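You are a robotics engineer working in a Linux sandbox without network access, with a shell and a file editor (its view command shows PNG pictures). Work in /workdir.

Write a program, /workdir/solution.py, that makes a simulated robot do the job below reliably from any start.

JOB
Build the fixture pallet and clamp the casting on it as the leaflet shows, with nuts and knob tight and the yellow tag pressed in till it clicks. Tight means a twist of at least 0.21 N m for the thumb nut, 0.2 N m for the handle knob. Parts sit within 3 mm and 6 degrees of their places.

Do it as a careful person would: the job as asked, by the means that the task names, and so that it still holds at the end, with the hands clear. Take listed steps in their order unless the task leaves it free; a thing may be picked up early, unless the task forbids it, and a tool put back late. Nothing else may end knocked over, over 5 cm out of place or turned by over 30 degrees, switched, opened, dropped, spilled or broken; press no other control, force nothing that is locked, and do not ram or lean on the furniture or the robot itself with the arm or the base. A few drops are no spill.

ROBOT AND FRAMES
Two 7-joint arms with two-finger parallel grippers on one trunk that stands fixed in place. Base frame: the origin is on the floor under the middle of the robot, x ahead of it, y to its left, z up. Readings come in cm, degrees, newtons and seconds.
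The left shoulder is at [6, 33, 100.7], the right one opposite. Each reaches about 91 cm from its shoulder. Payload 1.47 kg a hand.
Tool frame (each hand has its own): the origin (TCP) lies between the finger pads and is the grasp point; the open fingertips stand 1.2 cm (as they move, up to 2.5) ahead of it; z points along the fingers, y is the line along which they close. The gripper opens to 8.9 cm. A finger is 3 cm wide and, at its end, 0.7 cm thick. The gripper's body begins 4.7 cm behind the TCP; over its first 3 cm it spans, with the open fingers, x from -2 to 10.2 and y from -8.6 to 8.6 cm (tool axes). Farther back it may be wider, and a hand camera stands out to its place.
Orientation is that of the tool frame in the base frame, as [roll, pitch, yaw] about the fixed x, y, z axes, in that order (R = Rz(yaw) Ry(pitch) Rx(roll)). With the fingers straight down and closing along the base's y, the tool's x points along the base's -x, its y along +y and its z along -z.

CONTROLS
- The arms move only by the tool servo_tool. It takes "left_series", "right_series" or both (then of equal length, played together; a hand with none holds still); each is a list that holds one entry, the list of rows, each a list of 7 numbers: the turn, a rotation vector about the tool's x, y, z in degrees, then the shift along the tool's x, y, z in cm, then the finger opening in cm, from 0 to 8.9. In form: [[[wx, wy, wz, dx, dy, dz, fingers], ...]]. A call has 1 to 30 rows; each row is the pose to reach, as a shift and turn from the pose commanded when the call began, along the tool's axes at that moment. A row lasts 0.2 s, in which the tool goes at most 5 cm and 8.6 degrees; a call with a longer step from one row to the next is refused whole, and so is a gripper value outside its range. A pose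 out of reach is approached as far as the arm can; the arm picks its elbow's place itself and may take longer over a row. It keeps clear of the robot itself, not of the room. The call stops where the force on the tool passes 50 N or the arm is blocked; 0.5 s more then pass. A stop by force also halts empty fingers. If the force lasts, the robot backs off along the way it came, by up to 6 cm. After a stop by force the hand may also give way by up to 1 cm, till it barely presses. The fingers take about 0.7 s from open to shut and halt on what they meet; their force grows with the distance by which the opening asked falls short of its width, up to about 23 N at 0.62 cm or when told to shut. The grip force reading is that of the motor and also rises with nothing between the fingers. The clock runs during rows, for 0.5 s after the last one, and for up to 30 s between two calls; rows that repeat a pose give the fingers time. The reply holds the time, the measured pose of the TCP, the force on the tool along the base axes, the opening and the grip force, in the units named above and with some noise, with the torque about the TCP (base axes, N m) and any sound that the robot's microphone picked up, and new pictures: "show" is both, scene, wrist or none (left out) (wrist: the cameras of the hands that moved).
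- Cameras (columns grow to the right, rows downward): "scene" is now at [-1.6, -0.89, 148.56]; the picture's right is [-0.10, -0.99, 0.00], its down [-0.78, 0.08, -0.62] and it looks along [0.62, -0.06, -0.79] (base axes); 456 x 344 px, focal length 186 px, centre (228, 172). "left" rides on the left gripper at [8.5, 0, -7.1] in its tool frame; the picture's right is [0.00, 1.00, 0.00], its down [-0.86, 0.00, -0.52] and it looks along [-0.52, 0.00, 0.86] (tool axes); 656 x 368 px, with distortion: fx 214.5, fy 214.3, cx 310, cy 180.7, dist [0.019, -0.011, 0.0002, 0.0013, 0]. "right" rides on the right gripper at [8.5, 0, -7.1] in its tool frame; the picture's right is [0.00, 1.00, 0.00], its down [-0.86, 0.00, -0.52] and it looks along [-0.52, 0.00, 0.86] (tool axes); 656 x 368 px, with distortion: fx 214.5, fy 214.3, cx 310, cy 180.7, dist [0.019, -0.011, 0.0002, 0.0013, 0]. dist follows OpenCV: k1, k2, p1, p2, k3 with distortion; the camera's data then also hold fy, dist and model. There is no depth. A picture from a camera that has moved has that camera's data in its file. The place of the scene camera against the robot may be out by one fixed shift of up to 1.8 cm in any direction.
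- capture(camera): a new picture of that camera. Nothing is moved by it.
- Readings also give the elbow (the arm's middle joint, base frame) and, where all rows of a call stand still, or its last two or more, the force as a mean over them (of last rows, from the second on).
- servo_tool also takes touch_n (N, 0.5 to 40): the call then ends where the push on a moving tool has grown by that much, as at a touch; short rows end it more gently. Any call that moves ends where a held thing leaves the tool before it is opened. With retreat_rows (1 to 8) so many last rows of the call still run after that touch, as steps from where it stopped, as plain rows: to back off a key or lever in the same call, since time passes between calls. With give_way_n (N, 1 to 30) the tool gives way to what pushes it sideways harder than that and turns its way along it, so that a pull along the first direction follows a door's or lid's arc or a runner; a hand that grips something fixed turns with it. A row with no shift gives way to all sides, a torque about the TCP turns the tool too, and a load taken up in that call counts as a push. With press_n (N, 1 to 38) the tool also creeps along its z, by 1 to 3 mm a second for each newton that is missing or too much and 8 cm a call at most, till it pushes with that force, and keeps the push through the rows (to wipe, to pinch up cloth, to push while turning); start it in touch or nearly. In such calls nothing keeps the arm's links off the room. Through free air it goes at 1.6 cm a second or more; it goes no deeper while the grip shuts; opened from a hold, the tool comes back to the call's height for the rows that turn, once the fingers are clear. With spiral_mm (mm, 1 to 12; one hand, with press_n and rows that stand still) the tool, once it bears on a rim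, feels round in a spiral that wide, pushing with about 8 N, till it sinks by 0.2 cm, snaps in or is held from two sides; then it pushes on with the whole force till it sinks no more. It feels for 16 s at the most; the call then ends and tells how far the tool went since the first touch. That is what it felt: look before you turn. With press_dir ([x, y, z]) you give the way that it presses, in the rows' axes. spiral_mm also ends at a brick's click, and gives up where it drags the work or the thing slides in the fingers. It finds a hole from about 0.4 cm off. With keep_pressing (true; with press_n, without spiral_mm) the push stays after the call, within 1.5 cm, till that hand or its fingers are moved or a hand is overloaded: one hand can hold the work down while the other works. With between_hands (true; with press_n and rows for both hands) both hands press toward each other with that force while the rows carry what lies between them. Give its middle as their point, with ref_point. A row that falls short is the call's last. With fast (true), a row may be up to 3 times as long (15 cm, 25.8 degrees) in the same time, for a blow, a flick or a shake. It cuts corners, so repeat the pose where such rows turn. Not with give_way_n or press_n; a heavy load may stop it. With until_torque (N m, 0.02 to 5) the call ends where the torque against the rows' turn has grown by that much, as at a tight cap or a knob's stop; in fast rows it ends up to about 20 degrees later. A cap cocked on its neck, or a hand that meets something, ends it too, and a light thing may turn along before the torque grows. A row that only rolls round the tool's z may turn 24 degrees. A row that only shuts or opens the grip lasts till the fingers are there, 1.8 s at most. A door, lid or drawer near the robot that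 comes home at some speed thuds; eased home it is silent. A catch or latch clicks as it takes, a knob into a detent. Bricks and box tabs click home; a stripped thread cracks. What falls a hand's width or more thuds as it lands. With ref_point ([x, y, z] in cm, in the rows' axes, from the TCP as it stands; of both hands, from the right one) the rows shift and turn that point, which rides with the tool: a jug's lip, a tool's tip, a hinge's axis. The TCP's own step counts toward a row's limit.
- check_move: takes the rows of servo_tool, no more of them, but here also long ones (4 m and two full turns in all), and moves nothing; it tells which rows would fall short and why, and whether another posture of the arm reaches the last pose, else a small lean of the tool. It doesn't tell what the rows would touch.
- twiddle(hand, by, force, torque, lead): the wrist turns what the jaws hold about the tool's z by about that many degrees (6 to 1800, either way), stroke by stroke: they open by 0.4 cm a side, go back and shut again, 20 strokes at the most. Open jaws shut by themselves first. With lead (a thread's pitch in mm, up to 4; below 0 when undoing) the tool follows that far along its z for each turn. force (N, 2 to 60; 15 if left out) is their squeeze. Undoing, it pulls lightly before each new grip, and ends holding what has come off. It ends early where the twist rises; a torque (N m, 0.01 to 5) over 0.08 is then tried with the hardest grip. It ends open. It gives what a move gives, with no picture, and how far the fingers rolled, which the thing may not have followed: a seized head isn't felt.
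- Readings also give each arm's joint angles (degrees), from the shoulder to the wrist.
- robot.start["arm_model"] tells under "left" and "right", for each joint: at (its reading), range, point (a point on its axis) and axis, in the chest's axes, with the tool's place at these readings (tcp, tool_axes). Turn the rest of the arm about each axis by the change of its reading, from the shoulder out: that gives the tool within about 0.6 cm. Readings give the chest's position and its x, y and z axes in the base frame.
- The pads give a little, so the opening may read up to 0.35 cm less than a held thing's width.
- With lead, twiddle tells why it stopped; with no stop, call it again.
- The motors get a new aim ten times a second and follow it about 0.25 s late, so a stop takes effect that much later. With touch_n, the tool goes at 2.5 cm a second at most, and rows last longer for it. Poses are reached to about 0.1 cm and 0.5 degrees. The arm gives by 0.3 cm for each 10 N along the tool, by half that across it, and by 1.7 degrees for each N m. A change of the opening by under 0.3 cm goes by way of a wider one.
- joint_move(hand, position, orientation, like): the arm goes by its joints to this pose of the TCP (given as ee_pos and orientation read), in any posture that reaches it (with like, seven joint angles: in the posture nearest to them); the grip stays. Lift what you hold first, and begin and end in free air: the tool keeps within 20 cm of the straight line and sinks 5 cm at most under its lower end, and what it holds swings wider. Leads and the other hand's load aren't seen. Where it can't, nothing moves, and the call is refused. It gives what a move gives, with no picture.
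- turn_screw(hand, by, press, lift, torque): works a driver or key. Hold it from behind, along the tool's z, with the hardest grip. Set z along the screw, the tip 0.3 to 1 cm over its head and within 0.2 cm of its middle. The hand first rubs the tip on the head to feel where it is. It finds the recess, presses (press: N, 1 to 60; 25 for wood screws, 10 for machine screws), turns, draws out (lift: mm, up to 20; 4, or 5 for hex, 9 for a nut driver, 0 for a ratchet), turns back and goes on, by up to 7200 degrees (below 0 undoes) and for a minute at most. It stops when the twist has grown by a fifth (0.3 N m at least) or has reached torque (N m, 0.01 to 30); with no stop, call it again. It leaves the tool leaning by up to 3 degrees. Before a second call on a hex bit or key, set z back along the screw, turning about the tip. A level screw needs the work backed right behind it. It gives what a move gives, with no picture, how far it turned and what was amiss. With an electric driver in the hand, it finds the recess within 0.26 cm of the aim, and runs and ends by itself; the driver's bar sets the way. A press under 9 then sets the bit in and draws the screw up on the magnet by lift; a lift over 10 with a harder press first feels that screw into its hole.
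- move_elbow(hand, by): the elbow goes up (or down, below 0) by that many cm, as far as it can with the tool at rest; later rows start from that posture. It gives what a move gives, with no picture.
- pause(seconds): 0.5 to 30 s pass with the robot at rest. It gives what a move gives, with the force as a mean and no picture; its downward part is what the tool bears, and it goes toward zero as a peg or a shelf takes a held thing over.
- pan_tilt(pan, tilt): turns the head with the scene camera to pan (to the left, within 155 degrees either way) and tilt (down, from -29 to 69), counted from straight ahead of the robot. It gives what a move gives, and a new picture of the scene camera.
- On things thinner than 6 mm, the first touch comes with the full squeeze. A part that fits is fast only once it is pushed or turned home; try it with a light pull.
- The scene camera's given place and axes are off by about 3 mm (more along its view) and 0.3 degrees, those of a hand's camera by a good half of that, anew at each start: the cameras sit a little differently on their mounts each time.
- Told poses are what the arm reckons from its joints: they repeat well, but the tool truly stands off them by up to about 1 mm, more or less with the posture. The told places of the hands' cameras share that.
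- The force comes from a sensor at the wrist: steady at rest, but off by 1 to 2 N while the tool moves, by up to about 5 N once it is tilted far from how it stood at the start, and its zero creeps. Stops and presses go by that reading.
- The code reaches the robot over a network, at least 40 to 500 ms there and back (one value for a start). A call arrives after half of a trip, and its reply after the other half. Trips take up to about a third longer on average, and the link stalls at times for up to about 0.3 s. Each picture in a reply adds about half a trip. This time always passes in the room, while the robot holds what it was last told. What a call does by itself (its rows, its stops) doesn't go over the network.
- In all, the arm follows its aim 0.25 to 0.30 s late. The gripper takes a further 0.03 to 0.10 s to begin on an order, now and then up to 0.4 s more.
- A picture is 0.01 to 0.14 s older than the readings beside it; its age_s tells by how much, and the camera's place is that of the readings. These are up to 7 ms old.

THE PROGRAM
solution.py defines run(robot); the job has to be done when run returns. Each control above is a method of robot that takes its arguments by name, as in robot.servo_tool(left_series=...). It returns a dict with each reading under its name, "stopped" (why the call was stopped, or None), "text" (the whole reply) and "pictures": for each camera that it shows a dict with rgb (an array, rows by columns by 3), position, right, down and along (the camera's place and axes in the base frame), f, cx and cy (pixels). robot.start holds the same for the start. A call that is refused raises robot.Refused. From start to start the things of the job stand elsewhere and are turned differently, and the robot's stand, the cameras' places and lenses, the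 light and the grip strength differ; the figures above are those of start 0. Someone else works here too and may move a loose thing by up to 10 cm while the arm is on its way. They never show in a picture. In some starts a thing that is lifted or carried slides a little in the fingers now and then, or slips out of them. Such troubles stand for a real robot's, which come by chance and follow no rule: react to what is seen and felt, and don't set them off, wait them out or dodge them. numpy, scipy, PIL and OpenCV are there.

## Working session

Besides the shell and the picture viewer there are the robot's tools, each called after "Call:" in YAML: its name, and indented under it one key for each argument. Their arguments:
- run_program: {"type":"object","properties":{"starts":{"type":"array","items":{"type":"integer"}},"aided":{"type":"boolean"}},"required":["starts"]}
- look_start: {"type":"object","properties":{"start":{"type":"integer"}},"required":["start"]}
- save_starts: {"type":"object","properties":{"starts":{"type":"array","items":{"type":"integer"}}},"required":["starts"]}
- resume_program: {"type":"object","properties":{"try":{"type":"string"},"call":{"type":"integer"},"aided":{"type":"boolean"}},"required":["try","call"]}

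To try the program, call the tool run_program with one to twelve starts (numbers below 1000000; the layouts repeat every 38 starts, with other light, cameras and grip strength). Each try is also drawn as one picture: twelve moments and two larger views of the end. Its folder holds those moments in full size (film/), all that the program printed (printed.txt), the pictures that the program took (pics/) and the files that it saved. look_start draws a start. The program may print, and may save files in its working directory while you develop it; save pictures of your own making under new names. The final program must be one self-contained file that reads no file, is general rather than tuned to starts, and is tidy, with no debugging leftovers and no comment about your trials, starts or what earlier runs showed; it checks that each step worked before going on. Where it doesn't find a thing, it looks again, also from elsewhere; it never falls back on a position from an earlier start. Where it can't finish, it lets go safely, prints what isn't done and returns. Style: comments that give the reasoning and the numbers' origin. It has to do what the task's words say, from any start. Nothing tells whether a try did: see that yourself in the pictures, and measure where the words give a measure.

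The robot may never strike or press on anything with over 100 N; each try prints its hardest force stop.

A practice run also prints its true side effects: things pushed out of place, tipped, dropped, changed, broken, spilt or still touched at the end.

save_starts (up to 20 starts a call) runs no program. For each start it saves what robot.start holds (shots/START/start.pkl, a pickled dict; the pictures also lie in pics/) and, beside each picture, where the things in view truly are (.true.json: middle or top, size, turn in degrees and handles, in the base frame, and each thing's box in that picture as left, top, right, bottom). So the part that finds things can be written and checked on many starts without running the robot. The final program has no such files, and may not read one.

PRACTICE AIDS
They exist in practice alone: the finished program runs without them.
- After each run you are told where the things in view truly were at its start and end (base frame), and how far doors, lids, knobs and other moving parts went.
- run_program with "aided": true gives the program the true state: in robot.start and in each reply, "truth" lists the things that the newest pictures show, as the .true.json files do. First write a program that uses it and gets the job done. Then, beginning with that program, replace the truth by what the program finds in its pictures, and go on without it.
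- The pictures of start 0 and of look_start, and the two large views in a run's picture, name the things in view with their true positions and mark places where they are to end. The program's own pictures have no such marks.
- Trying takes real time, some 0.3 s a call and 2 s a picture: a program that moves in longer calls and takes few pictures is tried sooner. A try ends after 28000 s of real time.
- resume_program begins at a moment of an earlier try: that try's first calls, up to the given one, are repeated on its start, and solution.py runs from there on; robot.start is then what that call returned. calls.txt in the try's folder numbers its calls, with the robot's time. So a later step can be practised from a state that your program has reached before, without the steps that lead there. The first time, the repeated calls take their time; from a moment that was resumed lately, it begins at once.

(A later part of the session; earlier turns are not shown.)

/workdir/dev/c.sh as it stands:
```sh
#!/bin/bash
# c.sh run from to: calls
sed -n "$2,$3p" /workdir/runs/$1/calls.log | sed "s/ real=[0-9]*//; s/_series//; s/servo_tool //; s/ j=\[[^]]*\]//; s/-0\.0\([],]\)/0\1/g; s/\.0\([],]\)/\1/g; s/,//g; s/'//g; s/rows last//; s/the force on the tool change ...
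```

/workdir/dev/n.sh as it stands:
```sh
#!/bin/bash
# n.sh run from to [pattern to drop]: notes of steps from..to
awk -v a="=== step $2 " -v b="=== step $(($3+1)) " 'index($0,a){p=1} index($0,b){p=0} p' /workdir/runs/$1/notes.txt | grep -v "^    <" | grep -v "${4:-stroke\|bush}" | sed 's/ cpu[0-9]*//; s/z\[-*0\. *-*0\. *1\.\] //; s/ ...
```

Call:
run_program:
  starts: [82,87,95,79]
  aided: true

```text
start 82: the program ran to its end; ended at 2021 s after 707 calls; force stops 0; side effects: none; picture: runs/023_start82/film.png
truly, at the start (base frame, cm): rest post middle [67.5, -43.4, 77.3], turned -150.0 degrees; rest post middle [83.4, 5.7, 77.3], turned -81.0 degrees; rest post middle [59.0, -42.0, 77.3], turned 129.0 degrees; rest post middle [46.1, -23.3, 77.3], turned 124.0 degrees; centre pillar middle [60.6, -18.9, 77.9], turned -149.0 degrees; locating spigot middle [54.9, 55.8, 75.5], turned -9.0 degrees; handle block middle [52.6, 45.1, 75.1], turned -1.0 degrees; casting middle [74.0, 46.8, 75.7], turned 84.0 degrees; clamp sleeve middle [76.0, -22.0, 80.1], turned -90.0 degrees; clamp finger middle [65.1, -36.7, 74.5], turned -131.0 degrees; clamp washer middle [52.5, -22.0, 76.6], turned -90.0 degrees; clamp sleeve middle [76.0, -29.0, 80.1], turned -90.0 degrees; clamp finger middle [56.4, -1.7, 74.5], turned 145.0 degrees; clamp washer middle [52.5, -29.0, 76.6], turned -90.0 degrees; thumb nut middle [68.0, 22.6, 74.8], turned -2.0 degrees; thumb nut middle [77.2, -3.1, 74.8], turned 80.0 degrees
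truly, at the end (base frame, cm): rest post middle [60.6, 15.0, 79.4], turned -59.0 degrees; rest post middle [60.6, 7.0, 79.4], turned -141.0 degrees; locating spigot middle [68.0, 11.1, 83.2], turned -163.0 degrees; datum ball middle [78.6, 4.5, 78.8], turned 56.0 degrees; handle block middle [52.8, 11.1, 77.9], turned 90.0 degrees; casting middle [68.0, 11.1, 84.4], turned 18.0 degrees; clamp sleeve middle [58.5, 3.4, 81.7], turned 29.0 degrees; clamp finger middle [59.5, 4.2, 86.6], turned 38.0 degrees; clamp washer middle [77.5, 18.6, 87.3], turned -136.0 degrees; clamp sleeve middle [77.5, 18.7, 81.7], turned 105.0 degrees; clamp finger middle [76.6, 18.0, 86.6], turned -142.0 degrees; thumb nut middle [77.6, 18.7, 88.4], turned 53.0 degrees; thumb nut middle [77.2, -3.1, 74.8], turned 80.0 degrees; thumb nut middle [68.0, 11.0, 85.5], turned 166.0 degrees; handle knob middle [52.8, 11.0, 80.5], turned -12.0 degrees; pallet plate middle [65.4, 11.0, 81.9], turned -90.0 degrees
thumb nut: the thumb nut does not get tight
ution.py", line 2335, in call
    raise SystemError('real time limit')
SystemError: real time limit

sim 2021 real 4211 cpu 98 calls 707

start 87: the program ran to its end; ended at 1810 s after 640 calls; force stops 0; side effects: none; picture: runs/023_start87/film.png
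truly, at the start (base frame, cm): rest post middle [42.9, -26.5, 77.3], turned 83.0 degrees; rest post middle [72.4, -41.0, 75.1], turned -1.0 degrees; rest post middle [81.9, -12.0, 75.1], turned 92.0 degrees; rest post middle [50.3, -41.2, 77.3], turned -170.0 degrees; centre pillar middle [83.3, -34.9, 75.7], turned -96.0 degrees; locating spigot middle [45.4, 35.6, 75.5], turned -31.0 degrees; datum ball middle [67.1, -6.4, 76.7], turned -91.0 degrees; handle block middle [55.1, 52.9, 75.1], turned 28.0 degrees; casting middle [66.0, 28.5, 75.7], turned 7.0 degrees; clamp sleeve middle [74.2, -26.5, 80.1], turned -89.0 degrees; clamp finger middle [41.5, -6.3, 74.5], turned 95.0 degrees; clamp washer middle [50.7, -26.8, 76.6], turned -89.0 degrees; clamp sleeve middle [74.3, -33.5, 80.1], turned -89.0 degrees; clamp finger middle [56.1, -11.8, 76.1], turned 126.0 degrees; clamp washer middle [50.8, -33.8, 76.6], turned -89.0 degrees; thumb nut middle [45.1, -12.9, 74.8], turned 84.0 degrees
truly, at the end (base frame, cm): rest post middle [70.3, 10.1, 79.4], turned 114.0 degrees; rest post middle [55.6, 2.0, 79.4], turned 109.0 degrees; rest post middle [70.4, 2.0, 79.4], turned 70.0 degrees; locating spigot middle [63.0, 6.0, 83.2], turned 178.0 degrees; datum ball middle [73.6, -0.5, 78.8], turned -92.0 degrees; handle block middle [47.8, 5.9, 77.9], turned -90.0 degrees; casting middle [63.1, 6.0, 84.4], turned -90.0 degrees; clamp sleeve middle [53.5, -1.6, 81.7], turned -74.0 degrees; clamp finger middle [71.6, 13.0, 86.6], turned -146.0 degrees; clamp washer middle [72.5, 13.7, 87.3], turned -59.0 degrees; clamp sleeve middle [72.4, 13.7, 81.7], turned 152.0 degrees; thumb nut middle [53.5, -1.6, 88.4], turned 56.0 degrees; thumb nut middle [72.5, 13.7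, 88.4], turned -46.0 degrees; handle knob middle [47.8, 6.0, 80.5], turned -152.0 degrees
casting: the fingers met something on the way to the casting
sim 1810 real 2921 cpu 319 calls 640

start 95: the program ran to its end; ended at 1323 s after 509 calls; force stops 0; side effects: none; picture: runs/023_start95/film.png
truly, at the start (base frame, cm): rest post middle [65.1, 2.6, 77.3], turned -130.0 degrees; rest post middle [78.9, 2.5, 77.3], turned 159.0 degrees; rest post middle [58.1, 3.6, 77.3], turned 29.0 degrees; rest post middle [50.9, 4.1, 77.3], turned 73.0 degrees; centre pillar middle [65.1, -32.1, 76.3], turned -35.0 degrees; locating spigot middle [55.9, 33.1, 75.5], turned 137.0 degrees; datum ball middle [81.2, 19.8, 76.7], turned -179.0 degrees; handle block middle [75.8, 32.1, 75.1], turned -47.0 degrees; casting middle [71.2, 55.1, 75.7], turned 29.0 degrees; clamp sleeve middle [71.0, -17.0, 80.1], turned -90.0 degrees; clamp finger middle [41.7, 1.8, 74.5], turned -101.0 degrees; clamp washer middle [47.5, -17.0, 76.6], turned -90.0 degrees; clamp sleeve middle [71.0, -24.0, 80.1], turned -90.0 degrees; clamp finger middle [72.6, -29.9, 74.5], turned 27.0 degrees; clamp washer middle [47.5, -24.0, 76.6], turned -90.0 degrees; thumb nut middle [61.8, -25.7, 76.4], turned 57.0 degrees
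truly, at the end (base frame, cm): rest post middle [55.6, 12.0, 79.4], turned 146.0 degrees; rest post middle [55.6, 20.0, 79.4], turned 88.0 degrees; locating spigot middle [62.9, 16.0, 83.2], turned -1.0 degrees; handle block middle [47.8, 16.0, 77.9], turned 90.0 degrees; casting middle [63.0, 16.0, 84.4], turned 18.0 degrees; clamp sleeve middle [72.5, 23.6, 81.7], turned -120.0 degrees; clamp finger middle [71.6, 22.8, 86.6], turned -141.0 degrees; clamp washer middle [72.5, 23.6, 87.4], turned -135.0 degrees; clamp sleeve middle [53.4, 8.4, 81.7], turned -15.0 degrees; clamp finger middle [54.3, 9.1, 86.6], turned 39.0 degrees; thumb nut middle [53.4, 8.4, 88.4], turned -161.0 degrees; thumb nut middle [63.0, 16.0, 85.5], turned 23.0 degrees; thumb nut middle [72.5, 23.6, 88.4], turned -170.0 degrees; handle knob middle [47.8, 16.0, 80.5], turned 151.0 degrees; data tag middle [52.6, 22.2, 77.3], turned -90.0 degrees
rest post: the rest post slipped from the fingers
thumb nut: the thumb nut slipped from the fingers
thumb nut: the thumb nut slipped from the fingers
sim 1322 real 2049 cpu 94 calls 509

start 79: the program ran to its end; ended at 1193 s after 483 calls; force stops 0; side effects: none; picture: runs/023_start79/film.png
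truly, at the start (base frame, cm): rest post middle [36.5, -8.4, 77.3], turned 179.0 degrees; rest post middle [57.3, -36.0, 77.3], turned 53.0 degrees; rest post middle [68.8, -2.1, 77.3], turned -146.0 degrees; rest post middle [62.4, -38.5, 77.3], turned -124.0 degrees; centre pillar middle [73.9, -23.0, 76.3], turned -33.0 degrees; locating spigot middle [42.4, 33.7, 75.5], turned -92.0 degrees; datum ball middle [49.5, -33.9, 76.7], turned -1.0 degrees; handle block middle [46.0, 48.2, 75.1], turned 142.0 degrees; casting middle [67.0, 48.2, 75.7], turned 84.0 degrees; clamp sleeve middle [66.0, -22.0, 80.1], turned -90.0 degrees; clamp finger middle [51.8, -27.0, 76.1], turned 116.0 degrees; clamp washer middle [42.5, -22.0, 76.6], turned -90.0 degrees; clamp sleeve middle [66.0, -29.0, 80.1], turned -90.0 degrees; clamp finger middle [46.8, -3.1, 75.3], turned 146.0 degrees; clamp washer middle [42.5, -29.0, 76.6], turned -90.0 degrees; thumb nut middle [36.3, 0.7, 74.8], turned -49.0 degrees
truly, at the end (base frame, cm): rest post middle [50.6, 7.0, 79.4], turned -126.0 degrees; rest post middle [50.6, 15.0, 79.4], turned 56.0 degrees; locating spigot middle [58.0, 11.0, 83.2], turned 117.0 degrees; handle block middle [42.8, 11.0, 77.9], turned 90.0 degrees; casting middle [58.0, 11.1, 84.4], turned 90.0 degrees; clamp sleeve middle [67.6, 18.6, 81.7], turned -136.0 degrees; clamp finger middle [66.6, 17.9, 86.6], turned -141.0 degrees; clamp washer middle [67.5, 18.6, 87.3], turned 80.0 degrees; clamp sleeve middle [48.4, 3.4, 81.7], turned 180.0 degrees; clamp finger middle [49.3, 4.2, 86.6], turned 39.0 degrees; clamp washer middle [48.4, 3.4, 87.3], turned -50.0 degrees; thumb nut middle [58.0, 11.0, 85.5], turned 142.0 degrees; thumb nut middle [67.5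, 18.6, 88.4], turned -51.0 degrees; thumb nut middle [48.4, 3.4, 88.4], turned -78.0 degrees; handle knob middle [42.8, 11.0, 80.5], turned -58.0 degrees
sim 1193 real 1885 cpu 99 calls 483
```

```bash
cd /workdir; python dev/s.py 023; grep -n "leant\|blocked" runs/023*/calls.log | cut -c1-200 | head
```

```text
## 023_start79
0post@11 64s/55 UGp | 1post@24 26s/29 Gp | 2post@35 38s/43 Gp | 3post@50 40s/36 Gp | 4tag@64 32s/33 Gp | 5ball@79 31s/33 Gp | 6pill@92 37s/38 Gp | 7spig@106 33s/32 Gp | 8nut@119 120s/159 Gpt....... | 9bloc@174 27s/23 Gp | 10knob@186 115s/186 Gpt....... | 11slee@241 35s/59 Gp | 12slee@254 38s/66 Gp | 13cast@267 40s/52 Gp | 14fing@284 37s/67  <286:notice <thumb nut [ 46.02 -38.38  74.8 ] z[0. 0.> Gp | 15fing@300 83s/130 2GGp | 16wash@331 38s/48 UGp | 17wash@345 34s/60 GpS | 18nut@360 133s/347 Gpt........ | 19nut@419 156s/299 2GptU........
## 023_start82
0post@12 65s/59 UGp | 1post@28 41s/46 Gp | 2post@42 39s/43 Gp | 3post@57 41s/36 UGp | 4tag@71 71s/66 GpUP | 5ball@95 98s/98  <95:aside <clamp sleeve [ 76.04 -28.95  80.05] z[0. > G <110:nudge inf inf inf>  <112:nudge inf inf inf> Gp | 6pill@123 36s/35 Gp | 7spig@137 38s/33 Gp | 8nut@150 139s/182 Gpt....... | 9bloc@207 50s/57 GpS | 10knob@225 131s/273 Gpt....... | 11slee@281 131s/186 GGGp | 12slee@324 55s/114 GpS | 13cast@339 45s/70 Gp | 14fing@356 36s/63 GpS | 15fing@370 44s/53 GpS | 16wash@385 37s/32 Gp | 17wash@398 44s/58 UGpS | 18nut@416 838s/2628 Gpt.......................................... <627:MISHAP the thumb nut does not get tight> .............. <707:CRASH Traceback (most recent call last):> 
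## 023_start87
0post@12 267s/290 U2 <18:seek <rest post [58.83  0.85 78.25] z[ 0.98  0.2>  <19:seek <rest post ?>>  <31:survey again rack (array([ 62.17, -23.14,  74.8 > U2 <36:seek <rest post [ 45.54 -25.48  75.65] z[ 0.05 ->  <37:seek <rest post [ 51.59 -27.97  77.62] z[-0.35  >  <49:survey again rack (array([ 62.17, -23.14,  74.8 > Gp | 1post@63 32s/28 Gp | 2post@77 105s/93 2G2Gp | 3post@109 209s/266 U <121:survey again rack (array([ 62.17, -23.15,  74.8 > 2 <126:seek <rest post [76.55  2.15 77.55] z[-0.03 -0.8>  <127:seek <rest post [76.56  2.96 77.8 ] z[-0.03 -0.9>  <139:survey again rack (array([ 62.17, -23.15,  74.8 > 2Gp | 4tag@157 31s/42 Gp | 5ball@172 26s/39 Gp | 6pill@184 131s/188  <184:aside <clamp sleeve [ 74.29 -33.5   80.05] z[0. > G2G2Gp | 7spig@227 33s/57 Gp | 8nut@240 117s/243 2Gpt....... | 9bloc@295 28s/47 Gp | 10knob@307 118s/171 2Gpt....... | 11slee@363 38s/44 Gp | 12slee@376 36s/39  <378:notice <thumb nut [ 66.66 -38.57  74.8 ] z[0. 0.> Gp | 13cast@389 80s/73 U <396:MISHAP the fingers met something on the way to t> 2 <403:seek <casting [73.5  31.95 75.7 ] z[0. 0. 1.] ya> Gp | 14fing@422 52s/80 G SLIDE pS | 15fing@439 49s/48 U2Gp | 16wash@456 23s/27 Gp | 17wash@466 28s/31 Gp | 18nut@479 249s/687 2GGpt................ | 19nut@582 123s/330 Gpt.......
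## 023_start95
0post@11 62s/50 UGp | 1post@25 31s/35 Gp | 2post@37 31s/34 Gp | 3post@49 41s/38 Gp <59:MISHAP the rest post slipped from the fingers>  | 4tag@66 59s/62 2GpP | 5ball@88 75s/74 2GGp | 6pill@115 41s/40 Gp | 7spig@129 59s/70 GpS | 8nut@146 150s/197 2 <150:seek <thumb nut [66.45  2.88 74.8 ] z[0. 0. 1.] > Gpt....... | 9bloc@205 30s/31 Gp | 10knob@217 123s/266 Gpt....... | 11slee@269 36s/73 Gp | 12slee@282 39s/69 Gp | 13cast@295 41s/48 Gp | 14fing@311 29s/44 Gp | 15fing@324 33s/49 Gp | 16wash@337 39s/68 UGp | 17wash@352 31s/46 Gp | 18nut@365 131s/289 Gpt........ | 19nut@424 203s/372 U2G <434:MISHAP the thumb nut slipped from the fingers>  <439:seek <thumb nut [ 61.31 -24.35  76.4 ] z[0. 0. 1> G <447:MISHAP the thumb nut slipped from the fingers>  <452:seek <thumb nut [ 58.75 -13.71  76.4 ] z[0. 0. 1> Gpt.......
```

```bash
cd /workdir; dev/n.sh 023_start82 416 470 | cut -c1-220; dev/c.sh 023_start82 416 462 260
```

```text
416 t=1182.7 {right: 1 [0 0 0 0 0 0 8.9] show: wrist} p=[58.5 3.27 93.06] o=[-179.8 0.4 -90.1] F=[0.4 0.3 1.5] T=[-0.05 0.08 -0.02] gap=8.88 
417 t=1188.9 {right: 20 [-0.47 0.16 -90.1 65.21 6.32 -12.33 8.9]} p=[52.01 -61.95 104.94] o=[180 -0.2 -0.2] F=[0.6 0.4 1.3] T=[-0.06 0.1 -0.02] gap=8.88 
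418 t=1192.9 {left: 15 [19.64 25.38 -73.37 -3.1 34.26 18.33 8.9] show: wrist} p=[48.77 27.76 86.57] o=[179.9 -29.9 74.8] F=[0.1 1.6 0.2] T=[-0.2 0.03 -0.04] gap=8.88 
419 t=1196.2 {left: 7 [0.2 0.1 -0.17 -3.6 0.07 6.29 5.2]} p=[48.88 27.78 79.29] o=[-179.9 -30.4 75.3] F=[0.3 1.4 0.2] T=[-0.18 0.04 -0.01] gap=5.2 
420 t=1197.4 {left: 1 [-0.25 -0.4 0.26 -0.01 -0.02 -0.05 5.2]} p=[48.86 27.8 79.32] o=[179.9 -29.9 74.8] F=[0.5 1.4 0.1] T=[-0.17 0.07 0] gap=5.2 
421 t=1199.5 {left: 6 [0 0 0 -1.13 0 1.97 5.2] touch_n: 7} p=[48.87 27.75 77.04] o=[180 -29.9 74.8] F=[0.4 1.3 -0.1] T=[-0.16 0.04 0] gap=5.2 
422 t=1201.1 {left: 1 [0 0 0 0 0 0 0]} p=[48.86 27.75 77.05] o=[179.9 -29.9 74.8] F=[0.4 1.5 0.1] T=[-0.19 0.04 0] gap=2.81 
423 t=1202.6 {left: 3 [0 0 0 0.75 0 -1.3 0]} p=[48.81 27.74 78.55] o=[180 -29.9 74.8] F=[0.1 1.5 -0.6] T=[-0.19 0.02 -0.03] gap=2.81 TRUE[0.04 0.01 0.02] tilt 0/0 
424 t=1207.6 {left: 20 [-22.33 0 38.84 6.89 29.71 -15.33 0] show: wrist} p=[77.11 18.45 95.25] o=[-180 -30.1 30.3] F=[0.4 1.7 -0.4] T=[-0.23 0.09 -0.1] gap=2.81 TRUE[-0.03  0.01 -0.01] tilt 0/0 
425 t=1209.3 {left: 1 [-0.15 -0.2 0.26 -0.1 0.06 -0.06 0]} p=[77 18.27 95.36] o=[179.8 -29.7 29.8] F=[0.3 1.3 -0.3] T=[-0.19 0.05 -0.08] gap=2.81 TRUE[-0.02  0.02  0.  ] tilt 1/0 
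426 t=1213.0 {left: 18 [0 0 0 -2.38 -0.01 4.18 0] touch_n: 5} p=[77 18.37 91.42] o=[180 -29.7 29.8] F=[0.6 1.6 -0.7] T=[-0.16 0.12 -0.08] gap=2.81 TRUE[ 0.    0.03 -0.03] tilt 0/0 STOP 14: touch; the commanded pose now lies on the rows line as far along as the
427 t=1214.8 {left: 5 [0 0 0 -0.39 -0.09 0.79 0] touch_n: 5} p=[77 18.38 91.42] o=[179.9 -29.8 29.8] F=[0.7 1.4 0.3] T=[-0.2 0.08 -0.09] gap=2.81 TRUE[-0.    0.03 -0.04] tilt 0/0 STOP 5: touch; the commanded pose now lies on the rows line as far along as the t
428 t=1216.2 {left: 1 [0 0 0 -0.1 0 0.17 0]} p=[77 18.38 91.42] o=[179.9 -29.8 29.8] F=[0.2 0.5 2.7] T=[-0.19 0.09 -0.08] gap=2.81 TRUE[-0.    0.03 -0.04] tilt 0/0 
429 t=1219.8 {left: 13 [-49.55 -0.3 86.86 0.53 -0.63 0.34 0] until_torque: 0.15} p=[77.31 19.21 91.39] o=[179.7 -29.9 -69.8] F=[2 -1.1 3.5] T=[-0.08 -0.15 0.01] gap=2.81 TRUE[-0.04  0.01  0.02] tilt 0/0 
430 t=1221.0 {left: 1 [0 0 0 0.1 0 -0.17 0]} p=[77.31 19.21 91.39] o=[179.7 -29.9 -69.8] F=[3.4 -1.4 0.4] T=[-0.13 -0.17 0.01] gap=2.81 TRUE[-0.04  0.01  0.02] tilt 0/0 
431 t=1222.2 {left: 1 [0 0 0 0.15 0 -0.26 0]} p=[77.31 19.21 91.39] o=[179.6 -29.8 -69.8] F=[5 -1.8 -2.9] T=[-0.11 -0.18 0.01] gap=2.81 TRUE[-0.04  0.    0.02] tilt 0/0 
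432 t=1223.3 {left: 1 [0 0 0 -0.15 0 0.26 0]} p=[77.31 19.21 91.39] o=[179.6 -29.9 -69.8] F=[3.5 -1.7 0.5] T=[-0.06 -0.11 0] gap=2.81 TRUE[-0.04  0.    0.02] tilt 0/0 
433 t=1225.1 {left: 1 [0 0 0 0 0 0 3.61]} p=[77.31 19.21 91.38] o=[179.7 -29.9 -69.8] F=[0 0.6 0.4] T=[-0.04 0.02 -0.01] gap=3.61 
434 t=1230.9 {left: 23 [57.53 0.32 -99.52 1.71 0.92 -1.03 3.55]} p=[76.75 18.15 93.08] o=[-179.7 -30 44.5] F=[0.5 1.6 0] T=[-0.22 0.08 -0.08] gap=3.61 
435 t=1232.0 {left: 1 [-0.05 0 -0.43 -0.05 0.14 -0.08 3.55]} p=[76.74 17.92 93.12] o=[-179.6 -30 45] F=[0.4 1.7 -0.2] T=[-0.2 0.04 -0.07] gap=3.61 
436 t=1234.2 {left: 5 [0 0 0 -1 0.01 1.73 3.55] touch_n: 7} p=[76.76 17.88 91.16] o=[-179.6 -30 45] F=[0.7 1.6 0.2] T=[-0.21 0.11 -0.05] gap=3.61 
437 t=1235.9 {left: 1 [0 0 0 0 0 0 0]} p=[76.74 17.88 91.16] o=[-179.8 -30.1 45.1] F=[-0.2 2 0.2] T=[-0.2 0.12 -0.05] gap=2.81 
438 t=1237.1 {left: 1 [0 0 0 -0.08 0 0.13 0]} p=[76.74 17.88 91.16] o=[-179.9 -30.1 45.1] F=[0.1 2.1 2] T=[-0.22 0.15 -0.05] gap=2.81 
439 t=1241.1 {left: 15 [-60 0 103.92 1.28 -0.86 0.74 0] until_torque: 0.12} p=[77.19 19.68 91.11] o=[180 -29.8 -74.8] F=[0.5 3 1.9] T=[-0.06 0.01 0] gap=2.81 
440 t=1242.5 {left: 1 [0 0 0 0 0 0 3.55]} p=[77.18 19.5 90.96] o=[180 -29.8 -74.8] F=[0 0.7 0.1] T=[-0.07 0.01 0] gap=3.52 
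441 t=1246.5 {left: 15 [60 0 -103.92 1.28 0.86 0.74 3.55]} p=[76.78 17.89 90.99] o=[179.8 -29.9 45.3] F=[0.7 1.8 -0.3] T=[-0.22 0.09 -0.08] gap=3.52 
442 t=1247.9 {left: 1 [0 0 0 0 0 0 0]} p=[76.75 17.92 91.02] o=[179.9 -30 45.2] F=[-0.4 2 0.3] T=[-0.2 0.1 -0.07] gap=2.81 
443 t=1252.0 {left: 15 [-60 0 103.92 1.28 -0.86 0.74 0] until_torque: 0.12} p=[77.22 19.67 90.97] o=[-179.9 -29.9 -75] F=[0.9 4.3 0.1] T=[-0.05 0.06 0.03] gap=2.81 
444 t=1253.3 {left: 1 [0 0 0 0 0 0 3.55]} p=[77.14 19.52 91.02] o=[-179.9 -29.9 -75.2] F=[-0.1 0.8 0.2] T=[-0.09 0.01 0.01] gap=3.52 
445 t=1257.5 {left: 15 [60 0 -103.92 1.28 0.86 0.74 3.55]} p=[76.72 17.86 91.02] o=[179.7 -30.1 45.3] F=[0.4 1.5 0.1] T=[-0.19 0.07 -0.07] gap=3.52 
446 t=1258.9 {left: 1 [0 0 0 0 0 0 0]} p=[76.71 17.89 91.04] o=[179.8 -30.1 45.2] F=[-0.3 2.2 0.3] T=[-0.2 0.11 -0.08] gap=2.81 
447 t=1262.9 {left: 15 [-60 0 103.92 1.28 -0.86 0.74 0] until_torque: 0.12} p=[77.21 19.72 91.02] o=[179.9 -29.8 -74.8] F=[-2 4.8 0.4] T=[0 0.08 0.01] gap=2.76 
448 t=1264.7 {left: 1 [0 0 0 0 0 0 3.55]} p=[77.21 19.72 91.03] o=[179.9 -29.9 -74.9] F=[-0.2 0.8 0.2] T=[-0.08 -0.01 0.01] gap=3.52 
449 t=1268.7 {left: 15 [60 0 -103.92 1.28 0.86 0.74 3.55]} p=[76.71 17.95 90.97] o=[-179.8 -30.1 45.1] F=[0.7 2 0.2] T=[-0.26 0.09 -0.07] gap=3.52 
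450 t=1270.0 {left: 1 [0 0 0 0 0 0 0]} p=[76.7 17.85 91] o=[-179.8 -30.2 44.9] F=[0.9 1.4 0.2] T=[-0.2 0.08 -0.07] gap=2.76 
451 t=1274.0 {left: 15 [-60 0 103.92 1.28 -0.86 0.74 0] until_torque: 0.12} p=[77.19 19.74 90.96] o=[-180 -30.1 -74.9] F=[-0.2 4.4 0.3] T=[0.06 0.01 0.01] gap=2.76 
452 t=1275.3 {left: 1 [0 0 0 0 0 0 3.55]} p=[77.19 19.48 91.02] o=[-180 -30.1 -75.1] F=[0.2 0.6 0.2] T=[-0.06 0.05 -0.01] gap=3.61 
453 t=1279.3 {left: 15 [60 0 -103.92 1.28 0.86 0.74 3.55]} p=[76.68 17.97 91.08] o=[179.7 -30.1 45.3] F=[0.3 1.7 0.5] T=[-0.23 0.06 -0.09] gap=3.61 
454 t=1280.7 {left: 1 [0 0 0 0 0 0 0]} p=[76.7 17.87 91.03] o=[179.8 -30.1 45] F=[2.3 0.4 0.4] T=[-0.19 0.12 -0.07] gap=2.76 
455 t=1284.7 {left: 15 [-60 0 103.92 1.28 -0.86 0.74 0] until_torque: 0.12} p=[77.18 19.72 90.99] o=[-179.9 -29.8 -75.2] F=[3.5 2.9 0.3] T=[0.02 0.06 0.05] gap=2.71 
456 t=1286.4 {left: 1 [0 0 0 0 0 0 3.55]} p=[77.18 19.71 91] o=[-179.9 -29.8 -75.3] F=[0.1 0.3 0.3] T=[-0.03 0.03 0.01] gap=3.56 
457 t=1290.6 {left: 15 [60 0 -103.92 1.28 0.86 0.74 3.55]} p=[76.72 17.94 90.98] o=[179.9 -30 45.1] F=[0.7 1.2 0.1] T=[-0.13 0.1 -0.01] gap=3.56 
458 t=1292.2 {left: 1 [0 0 0 0 0 0 0]} p=[76.72 17.91 90.97] o=[179.9 -30 45.1] F=[0.9 1.3 0.4] T=[-0.21 0.11 -0.08] gap=2.71 
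459 t=1296.1 {left: 15 [-60 0 103.92 1.28 -0.86 0.74 0] until_torque: 0.12} p=[77.22 19.71 90.95] o=[179.9 -29.7 -74.7] F=[2.1 3.6 0.3] T=[0.03 0 0.04] gap=2.71 
460 t=1297.4 {left: 1 [0 0 0 0 0 0 3.55]} p=[77.16 19.53 91] o=[180 -30 -75.1] F=[-0.1 0.8 0.1] T=[-0.09 -0.01 0.01] gap=3.56 
461 t=1301.4 {left: 15 [60 0 -103.92 1.28 0.86 0.74 3.55]} p=[76.68 17.88 90.97] o=[180 -30.3 45.2] F=[0.5 1.5 -0.2] T=[-0.19 0.05 -0.07] gap=3.56 
462 t=1302.7 {left: 1 [0 0 0 0 0 0 0]} p=[76.71 17.87 91] o=[-180 -30.4 45] F=[1.3 0.9 0.3] T=[-0.21 0.1 -0.07] gap=2.71 
```

```bash
cd /workdir; grep -A400 "=== step 18" runs/023_start82/notes.txt | grep -v "^ \|^Trace\|^$" | cut -c1-150 | head -70; dev/c.sh 023_start82 463 640 260 | grep until_torque | awk '{print $1, $(NF-13), $(NF-12),$(NF-11),$(NF-10),$(NF-9),$(NF-8),$(NF-7),$(NF-6),$(NF-5),$(NF-4),$(NF-3),$(NF-2),$(NF-1),$NF}' | head -50
```

```text
[416 1183s cpu92] === step 18 thumb nut real 1583
[416 1183s cpu93] plan <thumb nut [48.98 28.26 74.8 ] z[0. 0. 1.] yaw 45 m0.83> left cost 2.5 final True lean 30->30 w 2.75 hold [-0.65  0.    2.23] g
[418 1193s cpu93]   snap61 thumb nut look 0.81 was 0.83 [0.04 0.02 0.  ] TRUE[-0.02  0.02  0.  ] tilt 0/0
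[418 1193s cpu93] plan <thumb nut [49.02 28.28 74.8 ] z[0. 0. 1.] yaw 45 m0.83> left cost 2.0 final True lean 30->30 w 2.75 hold [-0.65  0.    2.23] g
[422 1201s cpu94] gripped 2.81 [-0.01 -0.01  0.  ] [ 0.2   0.1  -0.17]
[424 1208s cpu94]   snap62 thumb nut hold 0.62 other 0.41 [ 0.13  0.   -0.32] -8 px 3 TRUE[-0.02 -0.02 -0.  ] tilt 0/0
[427 1215s cpu94]   insert left 0.79 of 1.15 [-0.05  0.04] [0.7 1.4 0.3]
[431 1222s cpu94]   thread turned 100 rise 0.00 [ 5.  -1.8 -2.9]
[433 1225s cpu94] screwing left 120 30.00
[439 1241s cpu94]   stroke 120 False [0.5 3.  1.9] [-0.06  0.01  0.  ]
[443 1252s cpu94]   stroke 120 False [0.9 4.3 0.1] [-0.05  0.06  0.03]
[447 1263s cpu94]   stroke 120 False [-2.   4.8  0.4] [0.   0.08 0.01]
[451 1274s cpu94]   stroke 120 False [-0.2  4.4  0.3] [0.06 0.01 0.01]
[455 1285s cpu94]   stroke 120 False [3.5 2.9 0.3] [0.02 0.06 0.05]
[459 1296s cpu94]   stroke 120 False [2.1 3.6 0.3] [0.03 0.   0.04]
[463 1307s cpu94]   stroke 120 False [1.7 3.9 0.3] [0.07 0.05 0.03]
[467 1318s cpu94]   stroke 120 False [1.1 3.7 0.1] [0.02 0.06 0.03]
[471 1329s cpu94]   stroke 120 False [1.6 3.3 0.1] [0.   0.01 0.04]
[475 1340s cpu94]   stroke 120 False [1.6 4.  0.3] [0.03 0.11 0.02]
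[479 1351s cpu94]   stroke 120 False [3.9 3.6 0.2] [0.03 0.01 0.04]
[484 1364s cpu94]   stroke 120 False [5.7 1.7 0.2] [0.01 0.08 0.07]
[488 1375s cpu95]   stroke 120 False [3.8 3.6 0.3] [-0.05  0.12  0.04]
[492 1387s cpu95]   stroke 120 False [3.5 3.9 0.1] [0.03 0.11 0.06]
[496 1399s cpu95]   stroke 120 False [3.2 3.4 0.6] [0.06 0.09 0.09]
[500 1410s cpu95]   stroke 120 False [8.6 2.1 0.4] [0.03 0.08 0.12]
[504 1422s cpu95]   stroke 120 False [5.4 3.4 0.3] [0.08 0.02 0.06]
[508 1433s cpu95]   stroke 80 True [1.8 3.4 0.4] [-0.1   0.12  0.  ]
[509 1436s cpu95]    slow +40 False twist 0.28 [3.6 3.3 0.4] [ 0.01 -0.02  0.27]
[514 1449s cpu95]   stroke 112 True [2.4 0.6 0.4] [ 0.04 -0.06 -0.02]
[518 1461s cpu95]   stroke 120 True [0.8 0.5 0.2] [-0.05  0.05 -0.04]
[522 1471s cpu95]   stroke 88 True [-0.5  1.1  0.2] [-0.04  0.02  0.02]
[523 1474s cpu95]    slow +32 False twist 0.18 [0.9 3.9 0.4] [0.03 0.04 0.21]
[527 1485s cpu95]   stroke 88 True [-0.5  0.7  0.5] [-0.07  0.08 -0.03]
[528 1488s cpu95]    slow +32 True twist -0.01 [-0.7  2.5  0.6] [-0.07  0.02  0.01]
[532 1496s cpu95]   stroke 8 True [0.3 1.1 0.7] [-0.2   0.1   0.06]
[533 1504s cpu95]    slow +112 False twist 0.00 [-2.7  0.1  0.4] [-0.11  0.05 -0.02]
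[537 1512s cpu95]   stroke 8 True [1.7 1.1 0.1] [-0.13  0.07 -0.06]
[538 1518s cpu95]    slow +112 False twist 0.07 [-3.2 -1.3  1.1] [-0.1   0.12 -0.01]
[542 1527s cpu95]   stroke 8 True [1.2 1.5 0.4] [-0.11  0.12 -0.1 ]
[543 1533s cpu95]    slow +112 False twist 0.06 [-2.7 -0.8  0.6] [-0.07  0.05 -0.03]
[547 1541s cpu95]   stroke 8 True [1.9 0.8 0. ] [-0.01  0.12 -0.08]
[548 1548s cpu95]    slow +112 False twist 0.11 [-3.9 -1.5  0.6] [-0.12  0.09  0.01]
[552 1556s cpu95]   stroke 8 True [2.5 1.8 0.4] [-0.14  0.13  0.06]
[553 1563s cpu95]    slow +112 False twist 0.17 [-3.1 -1.4  1. ] [-0.08  0.08  0.  ]
[557 1575s cpu95]   stroke 96 True [ 0.8 -0.1  0.3] [-0.16  0.07  0.07]
[558 1577s cpu95]    slow +24 False twist 0.08 [-3.5  0.2  1.4] [-0.05  0.17 -0.02]
[562 1586s cpu95]   stroke 8 True [1.9 2.1 0.2] [-0.14  0.05 -0.01]
[563 1593s cpu95]    slow +112 False twist 0.11 [0.5 1.9 0.2] [-0.05  0.04  0.05]
[567 1605s cpu95]   stroke 120 False [-0.1  2.7 -0.2] [-0.04  0.04  0.08]
[571 1613s cpu95]   stroke 8 True [1.  1.5 0.2] [-0.09  0.15  0.03]
[572 1619s cpu95]    slow +112 False twist 0.13 [-3.5  0.3  0.5] [-0.01  0.03  0.02]
[576 1628s cpu95]   stroke 8 True [-0.1  1.5  0.6] [-0.11  0.22  0.03]
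[577 1635s cpu95]    slow +112 False twist 0.11 [-3.8 -0.5  0.1] [-0.13  0.19 -0.03]
[581 1643s cpu95]   stroke 8 True [3.7 1.4 0.2] [-0.03  0.16 -0.03]
[582 1649s cpu95]    slow +112 False twist 0.13 [-3.9 -1.6  0.1] [-0.12  0.09  0.01]
[586 1660s cpu95]   stroke 120 False [-4.  -1.8  0.7] [-0.2   0.23  0.03]
[590 1671s cpu95]   stroke 120 False [-3.5 -1.5  0.6] [-0.02  0.05  0.02]
[594 1684s cpu95]   stroke 120 False [-2.5 -3.4  0.8] [-0.14  0.07  0.02]
[598 1695s cpu95]   stroke 120 False [-3.9 -1.6  0.7] [-0.19  0.28 -0.02]
[602 1704s cpu95]   stroke 8 True [1.1 2.  0.1] [-0.15  0.16  0.02]
[603 1712s cpu95]    slow +112 False twist 0.06 [-4.9 -3.5  0.2] [-0.17  0.18  0.  ]
[607 1722s cpu95]   stroke 32 True [1.1 1.4 0.5] [-0.1   0.12 -0.27]
[608 1727s cpu95]    slow +88 False twist 0.16 [-5.5 -3.3  1.3] [-0.22  0.24  0.06]
[612 1736s cpu95]   stroke 8 True [3.  3.1 0.1] [-0.14  0.23 -0.06]
[613 1738s cpu95]    slow +5 True twist 0.04 [0.4 2.6 0.2] [-0.15  0.17 -0.05]
[614 1745s cpu95]    slow +107 False twist 0.19 [-3.1 -2.9  0.6] [-0.17  0.16  0.06]
[618 1754s cpu95]   stroke 16 True [-1.7  1.3  0.6] [-0.21  0.21 -0.07]
[619 1760s cpu95]    slow +104 False twist 0.09 [-5.4 -5.   1. ] [-0.23  0.15  0.1 ]
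[623 1769s cpu96]   stroke 8 True [1.8 3.3 0.5] [-0.1   0.24 -0.18]
[624 1775s cpu96]    slow +112 False twist 0.20 [-1.4 -4.6  0. ] [-0.26  0.25  0.14]
463 0.12} p=[77.19 19.71 90.98] o=[180 -29.9 -74.9] F=[1.7 3.9 0.3] T=[0.07 0.05 0.03] gap=2.71
467 0.12} p=[77.2 19.75 90.99] o=[-180 -29.7 -74.8] F=[1.1 3.7 0.1] T=[0.02 0.06 0.03] gap=2.69
471 0.12} p=[77.2 19.76 90.98] o=[180 -29.8 -74.9] F=[1.6 3.3 0.1] T=[0 0.01 0.04] gap=2.69
475 0.12} p=[77.21 19.76 90.94] o=[179.9 -29.8 -74.9] F=[1.6 4 0.3] T=[0.03 0.11 0.02] gap=2.71
479 0.12} p=[77.2 19.77 90.97] o=[-180 -30.1 -75] F=[3.9 3.6 0.2] T=[0.03 0.01 0.04] gap=2.71
484 0.12} p=[77.22 19.69 90.71] o=[-180 -29.8 -74.9] F=[5.7 1.7 0.2] T=[0.01 0.08 0.07] gap=2.71
488 0.12} p=[77.19 19.76 90.69] o=[-180 -30 -74.8] F=[3.8 3.6 0.3] T=[-0.05 0.12 0.04] gap=2.71
492 0.12} p=[77.17 19.77 90.68] o=[-179.9 -30 -74.9] F=[3.5 3.9 0.1] T=[0.03 0.11 0.06] gap=2.71
496 0.12} p=[77.18 19.81 90.7] o=[-179.9 -29.8 -74.9] F=[3.2 3.4 0.6] T=[0.06 0.09 0.09] gap=2.71
500 0.12} p=[77.2 19.78 90.68] o=[-179.9 -29.9 -75] F=[8.6 2.1 0.4] T=[0.03 0.08 0.12] gap=2.71
504 0.12} p=[77.17 19.77 90.72] o=[-179.8 -30.1 -75] F=[5.4 3.4 0.3] T=[0.08 0.02 0.06] gap=2.71
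508 torque grew by the amount asked; the commanded pose is now the measured one
509 0.3} p=[77.16 19.9 90.68] o=[-179.7 -30 -75.7] F=[3.6 3.3 0.4] T=[0.01 -0.02 0.27] gap=2.76
514 torque grew by the amount asked; the commanded pose is now the measured one
518 torque grew by the amount asked; the commanded pose is now the measured one
522 torque grew by the amount asked; the commanded pose is now the measured one
523 0.3} p=[77.16 19.96 90.45] o=[179.7 -29.9 -74.7] F=[0.9 3.9 0.4] T=[0.03 0.04 0.21] gap=2.76
527 torque grew by the amount asked; the commanded pose is now the measured one
528 torque grew by the amount asked; the commanded pose is now the measured one
532 torque grew by the amount asked; the commanded pose is now the measured one
533 0.3} p=[77.11 19.59 90.46] o=[-180 -30.4 -66.5] F=[-2.7 0.1 0.4] T=[-0.11 0.05 -0.02] gap=2.71
537 torque grew by the amount asked; the commanded pose is now the measured one
538 0.3} p=[77.09 19.56 90.4] o=[180 -30.2 -65.7] F=[-3.2 -1.3 1.1] T=[-0.1 0.12 -0.01] gap=2.76
542 torque grew by the amount asked; the commanded pose is now the measured one
543 0.3} p=[77.1 19.64 90.41] o=[-179.9 -30.3 -68.5] F=[-2.7 -0.8 0.6] T=[-0.07 0.05 -0.03] gap=2.71
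547 torque grew by the amount asked; the commanded pose is now the measured one
548 0.3} p=[77.17 19.57 90.39] o=[-179.9 -30.6 -70.2] F=[-3.9 -1.5 0.6] T=[-0.12 0.09 0.01] gap=2.71
552 torque grew by the amount asked; the commanded pose is now the measured one
553 0.3} p=[77.15 19.49 90.35] o=[-179.7 -30.7 -67.2] F=[-3.1 -1.4 1] T=[-0.08 0.08 0] gap=2.76
557 torque grew by the amount asked; the commanded pose is now the measured one
558 0.3} p=[77.19 19.49 90.31] o=[-179.9 -30.7 -68.7] F=[-3.5 0.2 1.4] T=[-0.05 0.17 -0.02] gap=2.76
562 torque grew by the amount asked; the commanded pose is now the measured one
563 0.3} p=[77.18 19.55 90.29] o=[180 -30.5 -67.7] F=[0.5 1.9 0.2] T=[-0.05 0.04 0.05] gap=2.76
567 0.12} p=[77.15 19.58 90.26] o=[-179.7 -30.4 -67.7] F=[-0.1 2.7 -0.2] T=[-0.04 0.04 0.08] gap=2.76
571 torque grew by the amount asked; the commanded pose is now the measured one
572 0.3} p=[77.2 19.6 90.25] o=[-179.6 -30.4 -69.8] F=[-3.5 0.3 0.5] T=[-0.01 0.03 0.02] gap=2.76
576 torque grew by the amount asked; the commanded pose is now the measured one
577 0.3} p=[77.23 19.61 90.15] o=[179.9 -30.3 -71.2] F=[-3.8 -0.5 0.1] T=[-0.13 0.19 -0.03] gap=2.71
581 torque grew by the amount asked; the commanded pose is now the measured one
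582 0.3} p=[77.22 19.52 90.1] o=[-179.8 -30.5 -71.4] F=[-3.9 -1.6 0.1] T=[-0.12 0.09 0.01] gap=2.71
586 0.12} p=[77.23 19.49 90.17] o=[-179.5 -30.8 -71.5] F=[-4 -1.8 0.7] T=[-0.2 0.23 0.03] gap=2.76
590 0.12} p=[77.26 19.45 90.18] o=[-179.4 -30.5 -71.8] F=[-3.5 -1.5 0.6] T=[-0.02 0.05 0.02] gap=2.76
594 0.12} p=[77.29 19.33 90.13] o=[-179.4 -30.7 -71.8] F=[-2.5 -3.4 0.8] T=[-0.14 0.07 0.02] gap=2.76
598 0.12} p=[77.28 19.42 90.14] o=[-179.4 -30.5 -72.1] F=[-3.9 -1.6 0.7] T=[-0.19 0.28 -0.02] gap=2.76
602 torque grew by the amount asked; the commanded pose is now the measured one
603 0.3} p=[77.32 19.31 90.12] o=[-179.3 -30.3 -72.4] F=[-4.9 -3.5 0.2] T=[-0.17 0.18 0] gap=2.76
607 torque grew by the amount asked; the commanded pose is now the measured one
608 0.3} p=[77.35 19.22 90.02] o=[-179.2 -30.6 -75.4] F=[-5.5 -3.3 1.3] T=[-0.22 0.24 0.06] gap=2.71
612 torque grew by the amount asked; the commanded pose is now the measured one
613 torque grew by the amount asked; the commanded pose is now the measured one
```

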